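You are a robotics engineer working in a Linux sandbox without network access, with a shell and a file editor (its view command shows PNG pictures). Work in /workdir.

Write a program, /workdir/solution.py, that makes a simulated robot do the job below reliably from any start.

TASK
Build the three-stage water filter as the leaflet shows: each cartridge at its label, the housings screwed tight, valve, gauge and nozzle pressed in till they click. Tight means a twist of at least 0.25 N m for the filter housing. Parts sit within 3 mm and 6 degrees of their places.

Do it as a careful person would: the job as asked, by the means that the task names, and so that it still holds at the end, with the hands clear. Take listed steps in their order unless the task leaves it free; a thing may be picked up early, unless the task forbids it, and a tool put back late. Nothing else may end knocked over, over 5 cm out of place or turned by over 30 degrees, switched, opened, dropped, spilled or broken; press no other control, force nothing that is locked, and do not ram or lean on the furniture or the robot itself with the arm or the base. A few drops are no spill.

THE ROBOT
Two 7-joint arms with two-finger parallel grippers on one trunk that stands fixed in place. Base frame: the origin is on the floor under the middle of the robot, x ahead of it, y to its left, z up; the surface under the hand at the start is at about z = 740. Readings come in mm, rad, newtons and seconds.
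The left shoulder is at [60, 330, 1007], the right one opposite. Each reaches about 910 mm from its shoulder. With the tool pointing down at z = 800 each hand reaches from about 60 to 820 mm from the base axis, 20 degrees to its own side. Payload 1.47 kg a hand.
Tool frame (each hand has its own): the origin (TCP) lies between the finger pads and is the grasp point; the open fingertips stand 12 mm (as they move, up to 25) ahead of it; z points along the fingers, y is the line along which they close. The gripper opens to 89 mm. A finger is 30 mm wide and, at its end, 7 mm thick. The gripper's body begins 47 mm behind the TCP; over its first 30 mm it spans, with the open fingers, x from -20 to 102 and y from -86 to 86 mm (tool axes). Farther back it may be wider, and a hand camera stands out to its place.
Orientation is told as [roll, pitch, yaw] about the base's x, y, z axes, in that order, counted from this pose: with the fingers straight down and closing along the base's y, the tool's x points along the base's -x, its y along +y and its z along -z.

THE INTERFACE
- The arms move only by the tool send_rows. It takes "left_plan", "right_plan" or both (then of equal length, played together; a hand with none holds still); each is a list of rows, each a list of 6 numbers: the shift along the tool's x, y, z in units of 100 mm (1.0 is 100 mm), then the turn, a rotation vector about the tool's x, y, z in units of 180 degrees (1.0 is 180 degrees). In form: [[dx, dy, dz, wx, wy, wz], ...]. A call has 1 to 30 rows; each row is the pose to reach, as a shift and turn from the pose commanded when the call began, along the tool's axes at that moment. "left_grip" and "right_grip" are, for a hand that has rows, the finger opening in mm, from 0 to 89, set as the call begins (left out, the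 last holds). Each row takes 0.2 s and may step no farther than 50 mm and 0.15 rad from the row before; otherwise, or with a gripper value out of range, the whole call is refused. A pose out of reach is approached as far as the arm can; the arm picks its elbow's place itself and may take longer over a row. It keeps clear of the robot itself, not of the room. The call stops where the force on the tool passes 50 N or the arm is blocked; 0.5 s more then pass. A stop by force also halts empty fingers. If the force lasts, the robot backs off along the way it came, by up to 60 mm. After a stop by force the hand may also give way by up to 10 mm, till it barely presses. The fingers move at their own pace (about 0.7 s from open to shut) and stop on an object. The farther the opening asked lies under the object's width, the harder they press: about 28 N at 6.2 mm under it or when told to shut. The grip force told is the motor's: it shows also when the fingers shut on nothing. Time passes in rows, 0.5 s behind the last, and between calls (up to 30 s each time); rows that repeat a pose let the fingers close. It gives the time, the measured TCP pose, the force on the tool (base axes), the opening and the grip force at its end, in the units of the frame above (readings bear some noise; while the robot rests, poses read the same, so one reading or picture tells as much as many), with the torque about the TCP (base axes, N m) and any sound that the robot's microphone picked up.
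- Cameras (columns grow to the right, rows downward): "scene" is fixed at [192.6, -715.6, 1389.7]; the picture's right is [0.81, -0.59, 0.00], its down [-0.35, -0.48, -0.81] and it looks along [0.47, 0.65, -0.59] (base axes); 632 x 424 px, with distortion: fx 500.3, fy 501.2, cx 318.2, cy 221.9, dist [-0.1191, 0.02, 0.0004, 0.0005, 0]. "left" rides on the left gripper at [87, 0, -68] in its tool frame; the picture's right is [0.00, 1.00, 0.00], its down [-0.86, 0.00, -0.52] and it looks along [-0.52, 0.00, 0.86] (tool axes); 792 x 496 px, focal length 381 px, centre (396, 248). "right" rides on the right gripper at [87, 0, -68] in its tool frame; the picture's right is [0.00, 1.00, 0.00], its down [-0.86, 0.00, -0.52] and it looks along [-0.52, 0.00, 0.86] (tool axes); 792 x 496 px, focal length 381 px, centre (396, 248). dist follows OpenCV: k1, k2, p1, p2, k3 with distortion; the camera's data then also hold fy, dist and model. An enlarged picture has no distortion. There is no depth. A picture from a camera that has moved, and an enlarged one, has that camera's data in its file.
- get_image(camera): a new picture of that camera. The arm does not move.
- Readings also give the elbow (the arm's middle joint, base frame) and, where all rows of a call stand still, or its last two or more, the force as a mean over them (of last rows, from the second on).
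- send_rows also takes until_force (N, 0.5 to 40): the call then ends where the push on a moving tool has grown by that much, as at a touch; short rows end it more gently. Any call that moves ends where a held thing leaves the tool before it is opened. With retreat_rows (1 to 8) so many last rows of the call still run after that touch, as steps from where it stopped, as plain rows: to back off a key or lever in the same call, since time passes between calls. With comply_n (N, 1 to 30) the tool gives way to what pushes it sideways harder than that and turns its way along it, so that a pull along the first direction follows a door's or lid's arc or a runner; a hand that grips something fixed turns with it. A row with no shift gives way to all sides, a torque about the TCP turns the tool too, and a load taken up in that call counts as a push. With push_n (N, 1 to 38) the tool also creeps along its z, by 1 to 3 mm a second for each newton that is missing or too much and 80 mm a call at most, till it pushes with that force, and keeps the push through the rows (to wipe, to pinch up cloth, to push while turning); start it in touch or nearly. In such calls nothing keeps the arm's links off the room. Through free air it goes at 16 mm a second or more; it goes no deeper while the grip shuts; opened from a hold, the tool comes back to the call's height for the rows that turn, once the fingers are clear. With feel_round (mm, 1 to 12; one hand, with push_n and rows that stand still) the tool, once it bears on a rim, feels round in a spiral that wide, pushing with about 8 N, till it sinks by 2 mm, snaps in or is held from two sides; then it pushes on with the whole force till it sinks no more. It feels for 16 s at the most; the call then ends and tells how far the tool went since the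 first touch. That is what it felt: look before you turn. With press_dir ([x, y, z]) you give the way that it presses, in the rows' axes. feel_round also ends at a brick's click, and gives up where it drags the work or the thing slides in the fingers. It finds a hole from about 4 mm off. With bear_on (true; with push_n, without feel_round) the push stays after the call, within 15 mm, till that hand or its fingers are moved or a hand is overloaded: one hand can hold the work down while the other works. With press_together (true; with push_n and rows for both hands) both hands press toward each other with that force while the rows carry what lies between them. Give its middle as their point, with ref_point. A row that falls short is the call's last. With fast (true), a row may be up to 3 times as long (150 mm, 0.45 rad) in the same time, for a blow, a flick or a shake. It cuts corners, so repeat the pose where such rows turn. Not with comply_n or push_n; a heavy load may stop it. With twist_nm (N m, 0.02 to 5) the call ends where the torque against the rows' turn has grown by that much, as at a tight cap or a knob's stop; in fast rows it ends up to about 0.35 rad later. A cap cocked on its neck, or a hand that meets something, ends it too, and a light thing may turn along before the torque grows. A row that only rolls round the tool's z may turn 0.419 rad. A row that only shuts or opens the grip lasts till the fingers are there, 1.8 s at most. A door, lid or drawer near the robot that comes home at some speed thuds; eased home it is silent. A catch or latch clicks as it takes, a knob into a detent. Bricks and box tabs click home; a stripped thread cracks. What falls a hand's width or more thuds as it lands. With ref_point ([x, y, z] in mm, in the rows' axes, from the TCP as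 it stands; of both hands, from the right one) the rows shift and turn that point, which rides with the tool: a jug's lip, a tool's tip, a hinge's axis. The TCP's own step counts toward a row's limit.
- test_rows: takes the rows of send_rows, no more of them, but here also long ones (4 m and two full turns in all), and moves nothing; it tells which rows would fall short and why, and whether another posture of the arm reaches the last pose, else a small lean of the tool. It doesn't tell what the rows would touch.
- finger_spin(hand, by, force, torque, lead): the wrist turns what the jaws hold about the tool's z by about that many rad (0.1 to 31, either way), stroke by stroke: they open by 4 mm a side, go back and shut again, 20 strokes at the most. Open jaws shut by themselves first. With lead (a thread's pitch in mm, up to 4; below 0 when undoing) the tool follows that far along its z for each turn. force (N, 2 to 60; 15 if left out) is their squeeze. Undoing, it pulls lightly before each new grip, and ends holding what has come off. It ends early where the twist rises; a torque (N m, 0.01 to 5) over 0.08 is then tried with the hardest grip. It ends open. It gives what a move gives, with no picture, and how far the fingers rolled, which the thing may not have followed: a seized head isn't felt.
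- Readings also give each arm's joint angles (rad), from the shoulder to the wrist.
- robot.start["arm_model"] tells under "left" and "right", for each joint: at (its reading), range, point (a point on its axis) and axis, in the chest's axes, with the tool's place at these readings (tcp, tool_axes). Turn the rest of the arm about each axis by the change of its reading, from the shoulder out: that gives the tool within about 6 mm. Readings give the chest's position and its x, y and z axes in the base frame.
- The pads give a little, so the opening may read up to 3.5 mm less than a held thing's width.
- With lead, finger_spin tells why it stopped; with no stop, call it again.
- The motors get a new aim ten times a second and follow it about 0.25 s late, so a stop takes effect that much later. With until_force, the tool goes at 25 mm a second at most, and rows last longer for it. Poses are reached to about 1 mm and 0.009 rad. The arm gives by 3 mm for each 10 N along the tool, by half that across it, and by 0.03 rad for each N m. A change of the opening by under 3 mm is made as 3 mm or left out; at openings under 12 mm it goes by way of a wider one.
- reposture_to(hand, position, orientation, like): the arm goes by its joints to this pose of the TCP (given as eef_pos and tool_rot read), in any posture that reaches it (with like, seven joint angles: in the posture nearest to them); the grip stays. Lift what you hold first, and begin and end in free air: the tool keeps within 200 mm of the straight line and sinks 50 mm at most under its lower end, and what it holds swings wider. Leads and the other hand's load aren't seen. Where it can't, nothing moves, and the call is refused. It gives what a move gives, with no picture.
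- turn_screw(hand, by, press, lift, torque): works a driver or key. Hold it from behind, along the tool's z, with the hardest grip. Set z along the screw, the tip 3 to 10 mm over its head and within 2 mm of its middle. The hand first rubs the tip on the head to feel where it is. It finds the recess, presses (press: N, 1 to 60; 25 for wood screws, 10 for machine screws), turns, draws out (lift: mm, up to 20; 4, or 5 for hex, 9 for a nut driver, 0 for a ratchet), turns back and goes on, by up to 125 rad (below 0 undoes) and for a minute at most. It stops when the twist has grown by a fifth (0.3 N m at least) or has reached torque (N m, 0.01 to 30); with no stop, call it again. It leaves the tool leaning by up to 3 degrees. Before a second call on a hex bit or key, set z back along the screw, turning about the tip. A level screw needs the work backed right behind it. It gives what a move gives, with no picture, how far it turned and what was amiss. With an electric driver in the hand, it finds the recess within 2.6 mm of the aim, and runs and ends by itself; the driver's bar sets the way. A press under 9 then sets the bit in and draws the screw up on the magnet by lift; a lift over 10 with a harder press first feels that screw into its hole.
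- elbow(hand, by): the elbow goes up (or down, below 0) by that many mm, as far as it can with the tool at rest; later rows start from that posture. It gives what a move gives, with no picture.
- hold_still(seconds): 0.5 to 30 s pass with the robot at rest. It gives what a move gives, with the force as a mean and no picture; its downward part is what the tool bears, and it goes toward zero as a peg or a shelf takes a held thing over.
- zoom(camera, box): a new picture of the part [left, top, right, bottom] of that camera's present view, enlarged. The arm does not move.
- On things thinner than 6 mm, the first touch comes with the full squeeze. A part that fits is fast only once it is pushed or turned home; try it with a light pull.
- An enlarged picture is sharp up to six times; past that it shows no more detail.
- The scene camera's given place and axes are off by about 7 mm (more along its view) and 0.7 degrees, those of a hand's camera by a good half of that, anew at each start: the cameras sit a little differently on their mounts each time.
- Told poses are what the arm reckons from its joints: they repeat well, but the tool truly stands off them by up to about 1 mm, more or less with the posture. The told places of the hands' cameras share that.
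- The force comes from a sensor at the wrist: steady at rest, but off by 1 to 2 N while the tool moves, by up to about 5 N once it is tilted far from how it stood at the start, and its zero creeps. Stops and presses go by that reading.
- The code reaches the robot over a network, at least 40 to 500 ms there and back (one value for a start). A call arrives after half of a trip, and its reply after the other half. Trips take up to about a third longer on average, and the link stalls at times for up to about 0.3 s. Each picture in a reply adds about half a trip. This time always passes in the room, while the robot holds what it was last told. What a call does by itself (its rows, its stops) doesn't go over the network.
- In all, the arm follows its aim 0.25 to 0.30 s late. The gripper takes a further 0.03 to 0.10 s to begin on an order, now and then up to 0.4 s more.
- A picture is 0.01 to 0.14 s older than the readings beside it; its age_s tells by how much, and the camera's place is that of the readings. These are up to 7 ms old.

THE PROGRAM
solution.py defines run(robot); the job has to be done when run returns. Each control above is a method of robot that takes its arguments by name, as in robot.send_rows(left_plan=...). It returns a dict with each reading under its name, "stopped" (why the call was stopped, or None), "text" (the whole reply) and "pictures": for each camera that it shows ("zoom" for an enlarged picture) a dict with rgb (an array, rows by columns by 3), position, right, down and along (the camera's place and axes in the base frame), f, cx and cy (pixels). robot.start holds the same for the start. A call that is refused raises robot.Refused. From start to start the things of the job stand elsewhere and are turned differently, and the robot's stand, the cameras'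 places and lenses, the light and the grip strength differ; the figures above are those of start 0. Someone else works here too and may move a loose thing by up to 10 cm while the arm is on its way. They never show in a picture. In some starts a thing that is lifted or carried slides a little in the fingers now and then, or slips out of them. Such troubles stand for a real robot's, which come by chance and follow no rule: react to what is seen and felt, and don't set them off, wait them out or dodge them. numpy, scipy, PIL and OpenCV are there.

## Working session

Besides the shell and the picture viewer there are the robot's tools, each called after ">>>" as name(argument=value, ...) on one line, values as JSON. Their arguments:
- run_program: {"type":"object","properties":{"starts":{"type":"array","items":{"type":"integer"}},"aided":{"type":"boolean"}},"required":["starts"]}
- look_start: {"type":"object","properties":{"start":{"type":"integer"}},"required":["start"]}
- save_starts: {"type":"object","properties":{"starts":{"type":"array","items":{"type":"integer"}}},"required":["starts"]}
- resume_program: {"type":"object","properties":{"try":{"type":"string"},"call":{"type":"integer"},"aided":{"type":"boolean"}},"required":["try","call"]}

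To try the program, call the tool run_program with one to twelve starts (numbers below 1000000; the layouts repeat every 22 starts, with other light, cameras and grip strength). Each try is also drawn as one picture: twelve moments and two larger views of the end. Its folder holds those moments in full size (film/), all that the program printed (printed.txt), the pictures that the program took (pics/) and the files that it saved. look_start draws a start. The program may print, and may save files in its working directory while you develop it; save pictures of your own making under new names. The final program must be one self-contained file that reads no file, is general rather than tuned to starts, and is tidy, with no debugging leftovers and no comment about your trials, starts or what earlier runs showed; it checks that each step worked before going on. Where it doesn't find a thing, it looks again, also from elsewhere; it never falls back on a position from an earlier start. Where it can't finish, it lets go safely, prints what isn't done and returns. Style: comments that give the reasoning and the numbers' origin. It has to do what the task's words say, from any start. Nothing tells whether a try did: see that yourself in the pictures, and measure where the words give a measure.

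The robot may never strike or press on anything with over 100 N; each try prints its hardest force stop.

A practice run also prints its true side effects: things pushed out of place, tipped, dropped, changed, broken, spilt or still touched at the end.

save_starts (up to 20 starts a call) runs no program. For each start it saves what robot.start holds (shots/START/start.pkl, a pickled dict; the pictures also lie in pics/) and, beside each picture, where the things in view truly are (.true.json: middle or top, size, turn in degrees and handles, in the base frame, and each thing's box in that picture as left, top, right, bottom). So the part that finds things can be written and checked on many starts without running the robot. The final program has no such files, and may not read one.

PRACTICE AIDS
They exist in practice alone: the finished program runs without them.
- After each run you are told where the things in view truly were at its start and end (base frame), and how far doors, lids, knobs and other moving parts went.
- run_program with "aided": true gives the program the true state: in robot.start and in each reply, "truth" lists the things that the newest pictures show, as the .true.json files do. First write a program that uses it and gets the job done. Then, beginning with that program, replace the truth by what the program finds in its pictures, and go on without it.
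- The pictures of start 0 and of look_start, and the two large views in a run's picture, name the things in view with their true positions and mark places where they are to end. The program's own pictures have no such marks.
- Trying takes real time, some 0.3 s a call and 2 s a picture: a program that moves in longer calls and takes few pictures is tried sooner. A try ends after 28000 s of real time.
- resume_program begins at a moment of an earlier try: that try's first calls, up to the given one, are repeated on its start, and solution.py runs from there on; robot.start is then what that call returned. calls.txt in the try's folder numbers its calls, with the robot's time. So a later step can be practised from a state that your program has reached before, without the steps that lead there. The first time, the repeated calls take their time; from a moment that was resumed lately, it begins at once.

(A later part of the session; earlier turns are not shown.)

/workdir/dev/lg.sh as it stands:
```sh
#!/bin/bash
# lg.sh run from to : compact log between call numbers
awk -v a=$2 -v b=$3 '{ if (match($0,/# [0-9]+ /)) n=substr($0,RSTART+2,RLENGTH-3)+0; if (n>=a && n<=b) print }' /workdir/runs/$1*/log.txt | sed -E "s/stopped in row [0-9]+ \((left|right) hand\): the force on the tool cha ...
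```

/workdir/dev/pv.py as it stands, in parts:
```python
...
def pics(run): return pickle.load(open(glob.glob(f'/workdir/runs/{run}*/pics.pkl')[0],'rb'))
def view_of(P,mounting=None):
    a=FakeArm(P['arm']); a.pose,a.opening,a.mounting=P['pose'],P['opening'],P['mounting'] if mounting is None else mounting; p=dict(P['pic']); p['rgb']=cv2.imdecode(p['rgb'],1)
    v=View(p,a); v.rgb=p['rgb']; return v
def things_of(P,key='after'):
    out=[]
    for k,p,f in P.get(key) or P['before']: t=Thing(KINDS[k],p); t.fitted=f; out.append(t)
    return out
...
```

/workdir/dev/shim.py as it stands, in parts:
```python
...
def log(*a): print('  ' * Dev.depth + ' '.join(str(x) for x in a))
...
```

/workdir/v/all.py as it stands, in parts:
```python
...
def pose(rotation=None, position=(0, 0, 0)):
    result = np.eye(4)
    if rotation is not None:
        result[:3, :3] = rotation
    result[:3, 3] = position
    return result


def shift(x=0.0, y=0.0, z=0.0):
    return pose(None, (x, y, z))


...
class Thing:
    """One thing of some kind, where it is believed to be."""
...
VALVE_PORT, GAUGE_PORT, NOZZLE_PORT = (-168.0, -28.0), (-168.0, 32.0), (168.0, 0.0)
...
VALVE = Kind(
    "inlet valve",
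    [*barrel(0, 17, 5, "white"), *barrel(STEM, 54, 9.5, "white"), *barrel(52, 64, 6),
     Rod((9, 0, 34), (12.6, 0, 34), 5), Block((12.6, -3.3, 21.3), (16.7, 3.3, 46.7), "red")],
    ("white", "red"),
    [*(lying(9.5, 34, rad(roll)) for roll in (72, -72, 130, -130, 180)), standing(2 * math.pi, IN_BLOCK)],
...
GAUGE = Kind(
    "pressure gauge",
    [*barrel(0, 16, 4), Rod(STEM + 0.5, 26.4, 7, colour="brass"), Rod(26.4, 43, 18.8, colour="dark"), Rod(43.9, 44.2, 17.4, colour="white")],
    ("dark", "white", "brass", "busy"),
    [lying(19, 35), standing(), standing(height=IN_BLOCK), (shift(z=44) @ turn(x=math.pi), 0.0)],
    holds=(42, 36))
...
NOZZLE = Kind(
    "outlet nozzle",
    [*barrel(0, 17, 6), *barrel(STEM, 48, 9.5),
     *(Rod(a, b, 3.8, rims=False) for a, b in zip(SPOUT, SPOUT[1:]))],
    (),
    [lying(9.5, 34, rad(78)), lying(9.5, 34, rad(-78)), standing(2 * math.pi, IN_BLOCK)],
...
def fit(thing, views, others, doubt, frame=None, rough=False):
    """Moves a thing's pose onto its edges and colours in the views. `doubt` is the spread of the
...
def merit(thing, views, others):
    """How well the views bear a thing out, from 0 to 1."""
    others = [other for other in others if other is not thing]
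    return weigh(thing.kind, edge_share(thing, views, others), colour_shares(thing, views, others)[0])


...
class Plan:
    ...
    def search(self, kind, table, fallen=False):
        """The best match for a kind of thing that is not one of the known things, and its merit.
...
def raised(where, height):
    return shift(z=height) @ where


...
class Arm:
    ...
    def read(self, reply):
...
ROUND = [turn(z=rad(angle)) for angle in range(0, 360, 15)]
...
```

```bash
cd /workdir && dev/lg.sh 054_start124 420 700 | cut -c1-220 | head -330
```

```text
 # 420 975s L send 10 {u: 14} [749.4 415.2 803.2] F [-0.2 -1.3 0. ] Tz 0.11 w 53.6 
> insert filter housing
 # 421 977s L send 5 [749.2 415.3 908.2] F [ 0.1 -1.1 0.3] Tz 0.1 w 53.6 
 # 424 picture 73 left aim
 > measure_load
 < measure_load [639.8 107. 881.7] share 0.75 err [-0.7 -1.1 0.7] tilt 1/0 yaw -30/150.0
 > mouth filter housing
 < mouth [ -0.5 -0.4 118.2]
 # 425 984s L send 1 [633.8 110.4 938.3] F [-0.4 -1.3 0.4] Tz 0.17 w 53.6 
 > lower
 # 426 988s L send 16 {u: 3.5} [634.5 110.7 919.2] F [-0.9 -1.7 0.5] Tz 0.25 w 53.6 
 # 427 TEST DROP filter housing [634.5 110.6 919.4]
Trying again, as the filter housing left the fingers.
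> recover
 # 428 990s L send 1 {g: 89.0} [634.5 110.6 919.3] F [-1. -1.5 1.1] Tz 0.24 w 88.8 
 # 429 992s L send 1 [634.2 110.8 933.9] F [-0.5 -1.6 1.1] Tz 0.2 w 88.8 
 > take_stock
 < take_stock missing ['filter housing']
 # 454 1040s R send 1 {g: 89.0} [ 370.8 -489.8 1096.9] F [0.6 0.5 1.2] Tz -0.05 w 88.8 
 > take_stock
 gone? outlet nozzle False moved 1.6 err [-1. 0.8 0.4] tilt 90/90 yaw 151/152.0
 < take_stock missing ['filter housing']
> take filter housing
 > come_to filter housing
 # 464 1064s L send 1 {g: 65.75} [ 250.3 480.1 1129.7] F [-0.5 -1.3 0.5] w 66.0 
 # 467 1068s L send 2 [623.4 454.1 844.9] F [-0.4 -1.4 0.9] Tz 0.06 w 66.0 
 # 468 picture 86 left come_to
 < come_to left lean 15/75 cost 0.9 w 52 s 0 o 66 back 0/45 err [ 0.5 -1.1 0. ] tilt 90/90 yaw -147/161.0
 # 469 1070s L send 1 [622.4 453.8 843.8] F [-0.4 -1.5 0.5] Tz 0.05 w 66.0 
 # 470 1076s L send 28 {u: 5} [622.4 453.7 774.5] F [-0.4 -1.5 0.8] Tz 0.05 w 66.0 
 # 471 1078s L send 1 {g: 0.0} [622.4 453.6 774.7] F [-0.7 -1.6 0.7] Tz 0.05 w 53.2 
 # 472 1081s L send 10 {u: 14} [622.6 454. 804.9] F [-0.7 -1.3 0.3] w 53.2 
> insert filter housing
 # 473 1083s L send 5 [622.2 453.6 909.4] F [-0.7 -1. 0.1] w 53.2 
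 # 476 1089s L send 1 [634.1 110.7 946.2] F [-0.8 -1.6 0.5] Tz 0.28 w 53.2 
 # 477 picture 87 left aim
 > measure_load
 < measure_load [639.7 108.2 881.2] share 0.77 err [-1. -0.1 0.2] tilt 0/1 yaw -30/150.0
 > mouth filter housing
 < mouth [ 0. -0. 118.]
 # 478 1090s L send 1 [634.6 110.4 940.5] F [-2.3 -1.1 7.6] Tz 0.34 w 53.2 
 # 479 1092s L send 1 [634.9 110.5 940.4] F [-1.5 -0.4 10.1] Tz 0.29 w 53.2 
 > lower
 # 480 1093s L send 16 {u: 3.5} [634.9 110.7 940.4] F [-1.3 -1.7 1.6] Tz 0.34 w 53.2 TOUCH
 # 481 1094s L send 19 {u: 3.5} [634.1 110.5 940.4] F [-1. -1.7 1.3] Tz 0.33 w 53.2 TOUCH
 # 482 1096s L send 19 {u: 3.5} [634.1 110.5 940.4] F [-1.1 -1.6 1.7] Tz 0.31 w 53.2 TOUCH
 # 483 1113s L send 2 {'push_n': 5, 'feel_round': 4} [633. 110.4 940.4] F [ 0.3 -2.8 4.5] Tz 0.26 w 53.2 ['the left tool went since the first touch: [-1.4, 0.1, -0.1]']
 # 484 1114s L send 1 [633. 110.4 940.4] F [ 0.3 -2.6 3.8] Tz 0.25 w 53.2 
 # 485 1116s L send 30 {u: 3.5} [632.9 110.4 940.4] F [-0.9 -1.6 2.4] Tz 0.3 w 53.2 TOUCH
 # 486 1117s L send 30 {u: 3.5} [632.2 110.9 940.2] F [-1.1 -2.1 1.3] Tz 0.33 w 53.2 TOUCH
 # 487 1118s L send 30 {u: 3.5} [632.6 111.1 940.1] F [-1. -1.7 1.1] Tz 0.26 w 53.2 TOUCH
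 # 488 1120s L send 3 [632.5 111.6 964.3] F [-1.3 -1.6 -0.1] Tz 0.29 w 53.2 
 # 489 1121s L send 1 [634. 110.7 964.4] F [-1.2 -1.4 0.1] Tz 0.27 w 53.2 
 # 490 picture 88 left aim
 > measure_load
 < measure_load [631.1 111.8 882.8] share 0.27 err [ -4.2 1.4 -16.5] tilt 6/1 yaw -30/150.0
 > mouth filter housing
 < mouth [ 0. -0. 118.]
 # 491 1122s L send 1 [634.8 111.5 964.4] F [-1.2 -2. 1.2] Tz 0.34 w 53.2 
 # 492 picture 89 left aim
 > measure_load
 < measure_load [645.9 105.4 883. ] share 0.32 err [ 0.3 -1.3 -17.1] tilt 3/5 yaw -30/150.0
 > mouth filter housing
 < mouth [ 0. -0. 118.]
 # 493 1124s L send 1 [633.6 112.4 964.1] F [-1. -1.5 0.2] Tz 0.28 w 53.2 
 # 494 picture 90 left aim
 > measure_load
 < measure_load [636.4 110.6 882.5] share 0.26 err [ -1.1 -0.3 -17.7] tilt 5/1 yaw -30/150.0
 > mouth filter housing
 < mouth [ 0. -0. 118.]
 # 495 1126s L send 2 [631.3 114. 953.2] F [-1.3 -1.6 0.3] Tz 0.31 w 53.2 
 # 496 1127s L send 1 [630.9 112.8 953.6] F [-0.8 -1.6 0.4] Tz 0.28 w 53.2 
 > lower
 # 497 1130s L send 16 {u: 3.5} [630.5 112.7 942. ] F [-0.6 -2. 1. ] Tz 0.3 w 53.2 TOUCH
 # 498 1131s L send 7 {u: 3.5} [630.5 112.7 942. ] F [-0.7 -1.7 1.5] Tz 0.31 w 53.2 TOUCH
 # 499 1149s L send 2 {'push_n': 5, 'feel_round': 4} [629.8 113.2 941.7] F [ 0.6 -2.3 3.9] Tz 0.27 w 53.2 ['the left tool went since the first touch: [-0.8, 0.6, -0.2]']
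 # 500 1150s L send 1 [629.9 113.2 941.7] F [ 0.8 -1.2 3.8] Tz 0.26 w 53.2 
 # 501 1151s L send 30 {u: 3.5} [629.6 113.2 941.7] F [-0.8 -1.5 1.3] Tz 0.29 w 53.2 TOUCH
 # 502 1153s L send 30 {u: 3.5} [629.5 113.2 941.7] F [-0.7 -1.7 1.2] Tz 0.31 w 53.2 TOUCH
 # 503 1154s L send 3 [628.6 113.2 965.5] F [-0.9 -1.7 0.3] Tz 0.28 w 53.2 
 # 504 1155s L send 1 [629. 113.7 980.6] F [-1.2 -1.7 0.4] Tz 0.3 w 53.2 
 # 506 1158s L send 6 [609.9 51.3 963.8] F [-1.3 -1.8 0.3] Tz 0.31 w 53.2 
 # 507 1160s L send 6 [586.7 5.4 943.7] F [-0.9 -1.5 0.6] Tz 0.23 w 53.2 
 # 508 1162s L send 6 [565.8 -20.4 923.4] F [-1. -1.8 0.8] Tz 0.26 w 53.2 
 # 509 1164s L send 6 [554.4 -28.9 910. ] F [-0.6 -1.9 0.4] Tz 0.18 w 53.2 
 # 510 1166s L send 6 [554.5 -21.6 909.1] F [-1.1 -1.8 0.1] Tz 0.21 w 53.2 
 # 512 1168s L send 6 [573.1 1.6 918.8] F [-0.9 -1.1 0.3] Tz 0.14 w 53.2 
 # 513 1170s L send 6 [598.1 25.1 959.4] F [-0.9 -1.5 0.1] Tz 0.18 w 53.2 
 # 514 1172s L send 5 [ 619.2 48.2 1025.1] F [-0.8 -1.7 -0.1] Tz 0.22 w 53.2 
 # 515 1174s L send 5 [ 631.6 73.2 1109.3] F [-0.8 -1.2 -0.1] Tz 0.16 w 53.2 
 # 516 1176s L send 4 [ 630.7 104.3 1201.6] F [-0.4 -1.1 0.2] Tz 0.15 w 53.2 
 # 518 1179s L send 1 [630.2 105.2 965.6] F [-0.9 -1.3 0.2] Tz 0.17 w 53.2 
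 # 519 picture 91 left aim
 > measure_load
 < measure_load [638.1 108.2 882.1] share 0.59 err [ 1.6 0.4 -20. ] tilt 3/6 yaw 15/-165.0
 > mouth filter housing
 < mouth [ 0. -0. 118.]
 # 520 1180s L send 1 [627.4 104.5 965. ] F [-0.4 -0.9 0.2] Tz 0.12 w 53.2 
 # 521 picture 92 left aim
 > measure_load
 < measure_load [641.4 107.2 883.1] share 0.23 err [ 3.9 0.7 -18.9] tilt 1/9 yaw 15/-165.0
 > mouth filter housing
 < mouth [ 0. -0. 118.]
 # 522 1182s L send 2 [626.9 103.9 954.1] F [-0.8 -1. 0.3] Tz 0.11 w 53.2 
 > lower
 # 523 1186s L send 16 {u: 3.5} [627.6 103.9 941.8] F [-0.8 -1.3 1.1] Tz 0.16 w 53.2 TOUCH
 # 524 1187s L send 6 {u: 3.5} [627.4 103.9 941.8] F [-0.6 -1.4 1.5] Tz 0.17 w 53.2 TOUCH
 # 525 1205s L send 2 {'push_n': 5, 'feel_round': 4} [627.6 103.7 941.6] F [-2.6 -1.5 5.1] Tz 0.2 w 53.2 ['the left tool went since the first touch: [0.2, -0.2, -0.3]']
 # 526 1206s L send 1 [627.4 103.6 941.6] F [-2.9 -1.9 5.1] Tz 0.14 w 53.2 
 # 527 1207s L send 30 {u: 3.5} [627.7 104.6 941.7] F [-1.2 -2. 1.8] Tz 0.2 w 53.2 TOUCH
 # 528 1209s L send 30 {u: 3.5} [628.5 104.8 941.6] F [-1.2 -1.3 1.3] Tz 0.15 w 53.2 TOUCH
 # 529 1210s L send 30 {u: 3.5} [628.5 104.7 941.6] F [-0.9 -1.2 1.4] Tz 0.14 w 53.2 TOUCH
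 # 530 1212s L send 3 [627.9 105.1 965.2] F [-0.7 -1.1 0.3] Tz 0.14 w 53.2 
Trying again, as the filter housing does not go into its place.
> recover
 # 531 1212s L send 1 [627.8 105.1 980.4] F [-0.6 -1.1 0.4] Tz 0.14 w 53.2 
 > set_down
 # 534 1219s L send 4 [403. 259.8 819.9] F [-0.7 -1.3 0.5] w 53.2 
 # 535 1226s L send 30 {u: 3} [403.6 260.1 785.1] F [-1.1 -1.3 0.3] w 53.2 
 # 536 1227s L send 10 {u: 3} [404. 259.6 783.7] F [-1.2 -1. 1.5] w 53.2 TOUCH
 # 537 1228s L send 9 {u: 3} [404. 259.7 783.7] F [-0.6 -0.7 1.2] w 53.2 TOUCH
 # 538 1230s L send 1 [404. 259.7 783.7] F [-0.6 -1.2 1. ] w 53.2 
 # 539 1231s L send 1 {g: 68.2} [404. 259.7 783.7] F [-0.9 -1.1 0.8] w 68.4 
 # 540 1233s L send 7 [403.4 260.4 854.2] F [-0.7 -1.2 0.8] w 68.4 
 # 541 picture 93 left set_down
 gone? filter housing False moved 17.6 err [ 0. -0.1 -0. ] tilt 90/90 yaw -90/90.0
 # 542 1235s L send 1 {g: 82.4} [403.4 260. 854.2] F [-0.7 -1.1 0.8] w 82.4 
 # 543 1236s L send 2 [403.4 260.1 884.5] F [-0.9 -1.1 0.5] w 82.4 
 # 545 1239s L send 1 {g: 89.0} [651. 169.9 980.5] F [-0.9 -1.5 0.4] Tz 0.18 w 88.8 
 > take_stock
 < take_stock missing ['filter housing']
 > take_stock
 < take_stock missing ['filter housing']
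> take filter housing
 > come_to filter housing
 # 573 1300s R send 1 {g: 65.75} [ 371. -239.9 1097.1] F [0.8 0.4 2. ] w 66.0 
 # 576 1305s R send 3 [ 483. 19.8 1041.6] F [0.7 0.6 1.8] Tz -0.09 w 66.0 
 # 577 1307s R send 3 [ 479.6 80.5 1013.6] F [0.6 1. 1.6] Tz -0.14 w 66.0 
 # 578 1308s R send 3 [465.4 143.1 980.3] F [0.6 1. 1.6] Tz -0.14 w 66.0 
 # 579 1310s R send 4 [439.6 203.6 942.5] F [0.1 0.4 1.3] Tz -0.05 w 66.0 
 # 580 1312s R send 4 [410.8 247.5 911. ] F [0.4 0.9 1.6] Tz -0.12 w 66.0 ['right hand out of reach, approached as far as the arm can: row 4 (row 4: the arm would meet the other arm; short by 19.0 mm and 0.035 rad)']
Trying again, as the right arm falls short of its goal.
> recover
 # 581 1313s R send 1 {g: 80.0} [410.9 247.4 911.2] F [0.5 0.8 1.6] Tz -0.11 w 80.0 
 > take_stock
 gone? outlet nozzle False moved 1.5 err [-1.3 -0.4 0.4] tilt 90/90 yaw 154/152.0
 < take_stock missing ['filter housing']
 # 608 1367s R send 1 {g: 89.0} [ 440.9 -560.3 1097.2] F [0.4 1. 1.8] Tz -0.09 w 88.8 
 > take_stock
 < take_stock missing ['filter housing']
> take filter housing
 > come_to filter housing
 # 625 1411s R send 1 {g: 65.75} [ 617.7 -226.2 921.7] F [0.8 0.3 1.7] w 66.0 
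 # 628 1416s R send 3 [556.5 48.2 891.5] F [0.6 1.6 1.4] Tz -0.14 w 66.0 
 # 629 1417s R send 3 [530.8 101.5 892.6] F [0.5 1.1 0.9] Tz -0.13 w 66.0 
 # 630 1419s R send 3 [497.6 154. 894.5] F [0.9 0.7 1.1] Tz -0.1 w 66.0 
 # 631 1420s R send 3 [454.1 208.9 897.7] F [0.3 0.6 1.5] Tz -0.08 w 66.0 
 # 632 1422s R send 3 [415.5 247.8 899.6] F [0.3 0.9 1.4] Tz -0.14 w 66.0 ['right hand out of reach, approached as far as the arm can: row 3 (row 3: the arm would meet the other arm; short by 18.0 mm and 0.07 rad)']
Trying again, as the right arm falls short of its goal.
> recover
 # 633 1423s R send 1 {g: 80.0} [415.6 247.8 900. ] F [0.4 0.9 1.3] Tz -0.14 w 80.0 
 # 636 1429s R send 1 {g: 89.0} [ 650.7 -130.7 980.6] F [0.2 0.6 1.3] Tz -0.07 w 88.8 
 > take_stock
 < take_stock missing ['filter housing']
 > take_stock
 < take_stock missing ['filter housing']
> take filter housing
 > come_to filter housing
 # 665 1490s R send 1 {g: 65.75} [ 370.7 -100. 1097.2] F [0.6 0.5 1.5] Tz -0.05 w 66.0 
 # 668 1493s R send 2 [ 439.1 107.9 1019. ] F [0.8 0.6 1.2] Tz -0.09 w 66.0 
 # 669 1494s R send 2 [438.2 147.4 993.2] F [0.7 0.7 0.9] Tz -0.1 w 66.0 
 # 670 1496s R send 2 [431.4 186. 964.4] F [0.8 1.1 1.4] Tz -0.15 w 66.0 
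 # 671 1497s R send 2 [420. 224.3 933.7] F [0.7 0.5 1.3] Tz -0.1 w 66.0 
 # 672 1498s R send 3 [408.9 247.2 912.7] F [0.6 0.4 1.2] Tz -0.07 w 66.0 ['right hand out of reach, approached as far as the arm can: row 3 (row 3: the arm would meet the other arm; short by 20.0 mm and 0.035 rad)']
Trying again, as the right arm falls short of its goal.
> recover
 # 673 1500s R send 1 {g: 80.0} [409. 247.1 913. ] F [0.5 0.4 1.4] Tz -0.07 w 80.0 
 # 676 1504s R send 1 {g: 89.0} [ 529.5 -230.6 980.5] F [1. 0.6 1.1] w 88.8 
 > take_stock
 < take_stock missing ['filter housing']
```

```bash
cd /workdir && grep -h "see_in_place merit" runs/05[0-4]*/log.txt | awk '{print $4}' | sort -n | head -12 | tr '\n' ' '; echo; grep -h -B1 "< see_in_place" runs/05[0-4]*/log.txt | grep -v '^--' | paste - - | sed -E 's/ +/ /g' | awk '{k=$3" "$4; m=$8; if(!(k in lo)||m<lo[k])lo[k]=m; n[k]++} END{for(k in lo)print k, lo[k], n[k]}'; grep -h "left the tool\|has left" runs/0[45]*/log.txt | cut -c1-250 | head -12
```

```text
0.00 0.00 0.03 0.03 0.05 0.05 0.06 0.07 0.08 0.09 0.10 0.11 
seal ring see_in_place 45
resin cartridge see_in_place 14
sediment cartridge see_in_place 14
carbon cartridge see_in_place 14
core tube see_in_place 44
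filter housing see_in_place 42
    # 824 1886s L send 1  [671.9 239.3 841.7] F [-1.5  1.1  2.6] Tz 0.01 w 25.6 stopped in row 1 (left hand): the held thing left the tool; the commanded pose is now the measured one ['heard: snap']
    # 641 1654s L send 1  [673.4 137.3 840.6] F [1.1 0.3 1.9] Tz -0.01 w 25.6 stopped in row 1 (left hand): the held thing left the tool; the commanded pose is now the measured one 
  # 642 1655s L send 1  [672.5 137.2 854.8] F [0.7 0.  0.5] Tz 0.0 w 25.6 stopped in row 1 (left hand): the held thing left the tool; the commanded pose is now the measured one 
    # 630 1511s R send 1  [ 577.6 -487.4  841. ] F [0.2 0.6 2.9] Tz -0.02 w 25.9 stopped in row 1 (right hand): the held thing left the tool; the commanded pose is now the measured one ['hardest press of base, trunk or arm so far: 51 N']
  # 477 1267s R repo   [556.5 140.6 910.4] F [-0.5  1.2 -1.5] Tz -0.04 w 0.0 stopped (right hand): the held thing left the tool; the commanded pose is now the measured one ['heard: thud']
  # 292 694s L repo   [578.6 140.3 957.1] F [ 0.4  1.9 -1.1] Tz -0.02 w 0.0 stopped (left hand): the held thing left the tool; the commanded pose is now the measured one ['heard: thud']
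  # 382 869s L repo   [687.5 102.8 951.4] F [-1.   0.2 -0.2] Tz -0.04 w 20.8 stopped (left hand): the held thing left the tool; the commanded pose is now the measured one ['heard: thud']
  # 219 472s R repo   [ 685.  -281.5  947.8] F [ 0.   0.9 -0.3] Tz -0.01 w 0.0 stopped (right hand): the held thing left the tool; the commanded pose is now the measured one ['heard: thud']
    # 651 1647s L send 2  [673.7 137.9 842.4] F [2.  0.5 2.4] Tz 0.04 w 24.5 stopped in row 2 (left hand): the held thing left the tool; the commanded pose is now the measured one 
  # 689 1717s L send 5  [445.5   5.5 884.4] F [1.2 0.3 0.6] Tz -0.1 w 0.0 stopped in row 5 (left hand): the held thing left the tool; the commanded pose is now the measured one 
  # 713 1777s L send 5  [459.5  55.7 893.7] F [0.9 0.2 0.2] Tz -0.06 w 0.0 stopped in row 5 (left hand): the held thing left the tool; the commanded pose is now the measured one 
  # 390 862s L repo   [618.1 200.3 942.5] F [-0.4  0.8  0.9] Tz -0.01 w 0.0 stopped (left hand): the held thing left the tool; the commanded pose is now the measured one ['heard: thud']
```

```bash
cd /workdir && cat dev/t25.py; cat dev/pv.py | head -60
```

```text
# kinematic dry run of the whole job, with routes
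exec(open('/workdir/dev/t6.py').read().split("if __name__")[0])
import traceback
class Fake:
    class Refused(Exception): pass
    def __init__(s,n): s.start=R(n).start; s.calls=0; s.repos=0; s.notes=[]
    def bind(s,arms): s.arms={a.name:a for a in arms}; s.state={a.name:[a.joints.copy(),a.chain.forward(a.joints)[0][0],89.] for a in arms}
    def reply(s,text='',stopped=None):
        s.calls+=1; r=dict(text=text,stopped=stopped)
        for h,(q,T,w) in s.state.items():
            r.update({h+'_tool_rot':Rotation.from_matrix(T[:3,:3]@TOOL_DOWN).as_euler('xyz'),h+'_eef_pos':T[:3,3],h+'_joint angles':q,h+'_wrist_force':[0,0,0],h+'_grip_width':w})
        return r
    def send_rows(s,**k):
        h='left' if 'left_plan' in k else 'right'; st=s.state[h]; a=s.arms[h]; T0=a.aim; text=''
        if h+'_grip' in k: st[2]=max(k[h+'_grip'],10)
        prev=T0
        for row in k[h+'_plan']:
            T=T0@shift(*np.array(row[:3])*100)@turn(*np.array(row[3:])*math.pi)
            if apart(prev,T)>50 or twisted(prev,T)>0.15: raise s.Refused('step')
            prev=T
            if row is k[h+'_plan'][-1] or apart(T,st[1])>20 or twisted(T,st[1])>.1:
                q,g=a.chain.solve(T,st[0]); st[0]=q[0]; st[1]=T
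                if not g[0]:
                    F=a.chain.forward(q)[0][0]; s.notes.append(f'ik {h} {T[:3,3].round()} ease {a.chain.ease(q)[0]:.2f} err {apart(F,T):.0f} {[f.name for f in traceback.extract_stack()][-8:-3]}')
        return s.reply(text)
    def reposture_to(s,hand,position,like,orientation):
        st=s.state[hand]; st[0]=np.array(like); st[1]=s.arms[hand].chain.forward(st[0])[0][0]; s.repos+=1; return s.reply()
    def finger_spin(s,**k): return s.reply(stopped='torque')
Arm.picture=lambda s:None
Arm.touch=lambda s,t,f,step=0:bool(s.line(t))
Arm.press=lambda s,m,d:setattr(s,'clicks',s.clicks+1)
_fit=fit; fit=lambda *a,**k:None
class Dry(Job):
    def __init__(s,n):
        s.fake=Fake(n); super().__init__(s.fake); s.fake.bind(s.arms); s.n=n; s.out=f'{n}:'
    def survey(s):
        K,s.table,m=pickle.load(open(f'/workdir/data/w{s.n}.pkl','rb')); T=[Thing(KINDS[k],p) for k,p in K]
        for arm in s.arms: arm.line(raised(arm.aim,max(0,OVER_LEAFLET+90-arm.pose[2,3])))
        s.out+=f' o{len(s.overview())}'; s.things+=T[:2]; s.manifold=T[0]; T[0].fitted=True; s.room.cruise=CRUISE
        middle=apply(s.manifold.pose,(0,0,DECK))
        s.out+=f" views {[len(s.look_round(arm,middle+(0,50*arm.side,0),270,4)) for arm in s.arms[::-1]]}"
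        s.things+=T[2:]; return []
    def gone(s,*a): return False
    def measure_load(s,*a): pass
    def mouth(s,p,v): return apply(p.frame,(0,0,p.entry)),p.frame[:3,3]
    def see_in_place(s,t,p,v,h): t.pose=raised(p.frame,h)
    def feel_in_place(s,t,p):
        arm,_=s.set_fingers_on(t,0); arm.line(raised(arm.aim,HOVER)); t.pose=raised(p.frame,p.home)
    def close_on(s,arm,t,held,a,b): arm.grip(max(b-6,6)); arm.load,arm.held=t,held
    def lower(s,arm,h,way): arm.line(raised(way[-1],4))
    def inspect(s,p):
        n=len(s.look_round(s.working_arm(),apply(p.frame,(0,0,75)),230,3)); s.out+=f' i{n}'
        t=p.thing; t.pose=shift(*p.frame[:2,3],TABLE+(p.home if getattr(p,'seen',0) else p.rest))@upright(t.pose); p.seen=1
    def cock(s,ring,stance):
        side=unit(stance.tool[:3,1]*(1,1,0)); side*=np.sign(side@(stance.tool[:3,3]-ring.middle)); before=ring.pose
        s.out+=f' cock{min(s.cocking_ways(ring,side,pose(stance.tool[:3,:3])))[0]:.1f}'
        super().cock(ring,stance)
    def take(s,t,plan):
        m=plan(); k=t.kind
        if m: s.out+=f' {k.name[0]}{k.name.split()[-1][0]}{m.pick.arm.name[0].upper()}{lean(m.pick.tool)}/{lean(m.put.tool)}({m.cost:.1f})'+(f'w{m.grip.width:.0f}'+(f's{math.degrees(m.grip.swing):.0f}' if m.grip.swing else '') if k in TOP_GRIPS else '')
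        return super().take(t,plan)
    def set_down(s,*a): s.out+='>'; return super().set_down(*a)
    def slide(s,t,*a): s.out+=' SLIDE'; return super().slide(t,*a)
    def persist(s,step,*a):
        try: return step(*a)
        except Trouble as e:
            s.out+=f' !!{e} {[f.name for f in traceback.extract_tb(e.__traceback__)][1:]}'
            for arm in s.arms: arm.load=None
            if a:
                p=a[0]; t=p.thing or [t for t in s.all_of(p.kind) if not t.fitted][0]; t.pose=raised(p.frame,p.home); t.fitted=True
if __name__=='__main__':
  for n in map(int,sys.argv[1:]):
    t0=time.time(); j=Dry(n)
    try: j.build(); j.leave()
    except Trouble as e: j.out+=f' !!!{e}'
    print(j.out,f'calls {j.fake.calls} repos {j.fake.repos} {time.time()-t0:.0f}s',*['\n     '+x for x in j.fake.notes[:6]],flush=True)
"""pv.py run idx[:zoom] ... : overlays of the beliefs after each picture"""
exec(open('/workdir/dev/lib.py').read())
KINDS={k.name:k for k in [MANIFOLD,*STOCK]}
def pics(run): return pickle.load(open(glob.glob(f'/workdir/runs/{run}*/pics.pkl')[0],'rb'))
def view_of(P,mounting=None):
    a=FakeArm(P['arm']); a.pose,a.opening,a.mounting=P['pose'],P['opening'],P['mounting'] if mounting is None else mounting; p=dict(P['pic']); p['rgb']=cv2.imdecode(p['rgb'],1)
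    v=View(p,a); v.rgb=p['rgb']; return v
def things_of(P,key='after'):
    out=[]
    for k,p,f in P.get(key) or P['before']: t=Thing(KINDS[k],p); t.fitted=f; out.append(t)
    return out
if __name__=='__main__':
    L=pics(sys.argv[1]); ims=[]; raw='raw' in sys.argv; lab=[a for a in sys.argv[2:] if a!='raw']
    for a in lab:
        P=L[int(a.split(':')[0])]; v=view_of(P); T=[] if raw else things_of(P)
        if ':' in a:
            z=int(a.split(':')[1]); im=draw(v,T,None,z); cx,cy=(int(x) for x in (a.split(':')[2:] or (396,300)))
            im=im[max(0,cy*z-248):cy*z+248,max(0,cx*z-396):cx*z+396]
        else: im=draw(v,T)
        ims.append(im)
    sheet(ims,'/workdir/v/a.png',cols=2,labels=lab)
```

```bash
cd /workdir && grep -H -B2 "< see_in_place" runs/05[0-4]*/log.txt | grep -v '^--' | sed -E 's/ +/ /g' | grep "see_in_place" | paste - - | awk '{print $4,$5,$10}' | sort -k1,2 -k3,3n | awk '{k=$1" "$2; a[k]=a[k]" "$3} END{for(k in a)print k":"a[k]}'; grep -h -A1 "> see_in_place" runs/054*/log.txt | head -12
```

```text
seal ring: see_in_place see_in_place see_in_place see_in_place see_in_place see_in_place see_in_place see_in_place see_in_place see_in_place see_in_place see_in_place see_in_place see_in_place see_in_place see_in_place see_in_place see_in_place see_in_place see_in_place see_in_place see_in_place see_in_place see_in_place see_in_place see_in_place see_in_place see_in_place see_in_place see_in_place see_in_place see_in_place see_in_place see_in_place see_in_place see_in_place see_in_place see_in_place see_in_place see_in_place see_in_place see_in_place see_in_place see_in_place see_in_place
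sediment cartridge: see_in_place see_in_place see_in_place see_in_place see_in_place see_in_place see_in_place see_in_place see_in_place see_in_place see_in_place see_in_place see_in_place see_in_place
resin cartridge: see_in_place see_in_place see_in_place see_in_place see_in_place see_in_place see_in_place see_in_place see_in_place see_in_place see_in_place see_in_place see_in_place see_in_place
carbon cartridge: see_in_place see_in_place see_in_place see_in_place see_in_place see_in_place see_in_place see_in_place see_in_place see_in_place see_in_place see_in_place see_in_place see_in_place
core tube: see_in_place see_in_place see_in_place see_in_place see_in_place see_in_place see_in_place see_in_place see_in_place see_in_place see_in_place see_in_place see_in_place see_in_place see_in_place see_in_place see_in_place see_in_place see_in_place see_in_place see_in_place see_in_place see_in_place see_in_place see_in_place see_in_place see_in_place see_in_place see_in_place see_in_place see_in_place see_in_place see_in_place see_in_place see_in_place see_in_place see_in_place see_in_place see_in_place see_in_place see_in_place see_in_place see_in_place see_in_place
filter housing: see_in_place see_in_place see_in_place see_in_place see_in_place see_in_place see_in_place see_in_place see_in_place see_in_place see_in_place see_in_place see_in_place see_in_place see_in_place see_in_place see_in_place see_in_place see_in_place see_in_place see_in_place see_in_place see_in_place see_in_place see_in_place see_in_place see_in_place see_in_place see_in_place see_in_place see_in_place see_in_place see_in_place see_in_place see_in_place see_in_place see_in_place see_in_place see_in_place see_in_place see_in_place see_in_place
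  > see_in_place seal ring seal ring
  < see_in_place merit 0.62 err [0.5 0.5 0. ] tilt 0/0 yaw -90/-18.0
--
  > see_in_place seal ring seal ring
  < see_in_place merit 0.29 err [1.5 1.5 0. ] tilt 0/0 yaw -90/143.0
--
  > see_in_place seal ring seal ring
  < see_in_place merit 0.36 err [-0.5  1.5  0. ] tilt 0/0 yaw -90/-145.0
--
  > see_in_place core tube core tube
  < see_in_place merit 0.25 err [0.5 0.5 0. ] tilt 0/0 yaw -90/165.0
--
```

```bash
cd /workdir && cat > dev/t60.py <<'E'
exec(open('/workdir/dev/pv.py').read().split("\nif __name__")[0])
res=collections.defaultdict(list)
for f in sorted(glob.glob('/workdir/runs/05[0-4]*/log.txt')):
    run=f.split('/')[-2]; L=pics(run); idx=None
    for l in open(f):
        m=re.search(r'picture (\d+) ',l)
        if m: idx=int(m.group(1))
        m=re.search(r'> see_in_place (\w+ \w+)',l)
        if m:
            P=L[idx]; v=view_of(P); B=things_of(P,'before'); A=things_of(P)
            c=[i for i,(a,b) in enumerate(zip(A,B)) if a.kind.name==m.group(1) and not np.allclose(a.pose,b.pose)]
            if not c or len(A)!=len(B): continue
            t=A[c[0]]; others=[o for o in A if o is not t]; s=Thing(t.kind,t.pose); fit(s,[v],others,(0.8,0.8,1,0.02,0.02,0),t.pose)
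            res[t.kind.name].append(merit(s,[v],others))
for k,v in res.items(): print(k,np.round(sorted(v),2)[:12],len(v))
E
python3 dev/t60.py
```

```text
seal ring [0.59 0.63 0.64 0.64 0.65 0.65 0.65 0.65 0.66 0.67 0.67 0.68] 45
core tube [0.29 0.3  0.31 0.32 0.32 0.32 0.33 0.33 0.34 0.34 0.34 0.35] 44
sediment cartridge [0.68 0.69 0.7  0.7  0.71 0.71 0.72 0.72 0.72 0.73 0.73 0.74] 14
carbon cartridge [0.38 0.38 0.41 0.41 0.41 0.41 0.43 0.43 0.44 0.45 0.45 0.5 ] 14
resin cartridge [0.28 0.63 0.65 0.67 0.69 0.7  0.7  0.71 0.71 0.73 0.74 0.74] 14
filter housing [0.17 0.19 0.19 0.19 0.19 0.21 0.21 0.22 0.22 0.22 0.23 0.24] 42
```

```bash
cd /workdir && cat > dev/t61.py <<'E'
exec(open('/workdir/dev/pv.py').read().split("\nif __name__")[0])
res=collections.defaultdict(list); fp=collections.defaultdict(list)
def insp(kind,seat,views,others):
    guesses = [Thing(kind, raised(seat, height) @ spin) for height in (-4, 3) for spin in (ROUND[::2] if kind.one_sided else ROUND[:1])]
    for doubt, keep in (((0.4, 0.4, 2.5, 0.03, 0.03, 0.15), 4), ((0.3, 0.3, 1, 0.02, 0.02, 0.07), 3), ((0.2, 0.2, 0.5, 0.01, 0.01, 0.03), 1)):
        for guess in guesses: fit(guess, views, others, doubt, seat, rough=keep > 3)
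        guesses = sorted(guesses, key=lambda guess: -merit(guess, views, others))[:keep]
    return merit(guesses[0],views,others)
for f in sorted(glob.glob('/workdir/runs/05[0-4]*/log.txt')):
    run=f.split('/')[-2]; L=pics(run); k=None
    for l in open(f):
        m=re.search(r'> inspect (\w+ \w+)',l)
        if m: k=m.group(1); idx=[]
        m=re.search(r'picture (\d+) ',l)
        if m and k: idx.append(int(m.group(1)))
        if k and '< inspect' in l:
            V=[view_of(L[i]) for i in idx]; A=things_of(L[idx[-1]]); t=[x for x in A if x.kind.name==k][0]
            res[k].append(merit(t,V,A))
            if t.kind is VALVE and len(res[k])%3==0:
                for kind in (VALVE,GAUGE,NOZZLE): fp[kind.name].append(insp(kind,A[0].pose@shift(*GAUGE_PORT,37),V,[a for a in A if a.kind is not GAUGE]))
            k=None
for k,v in res.items(): print(k,np.round(sorted(v),2)[:12],len(v))
for k,v in fp.items(): print('empty port as',k,np.round(sorted(v),2))
E
time python3 dev/t61.py
```

```text
inlet valve [0.31 0.32 0.33 0.35 0.36 0.36 0.36 0.36 0.38 0.39 0.39 0.39] 33
pressure gauge [0.43 0.45 0.45 0.45 0.46 0.47 0.48 0.48 0.48 0.48 0.48 0.49] 40
outlet nozzle [0.2  0.21 0.21 0.22 0.23 0.23 0.23 0.24 0.24 0.24 0.24 0.25] 42
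empty port as inlet valve [0.05 0.05 0.05 0.06 0.06 0.06 0.06 0.06 0.06 0.06 0.09]
empty port as pressure gauge [0.02 0.02 0.02 0.02 0.02 0.02 0.02 0.02 0.02 0.02 0.03]
empty port as outlet nozzle [0.07 0.09 0.09 0.09 0.09 0.09 0.09 0.1  0.11 0.11 0.13]
real	1m3.777s
user	1m36.603s
sys	0m0.348s
```

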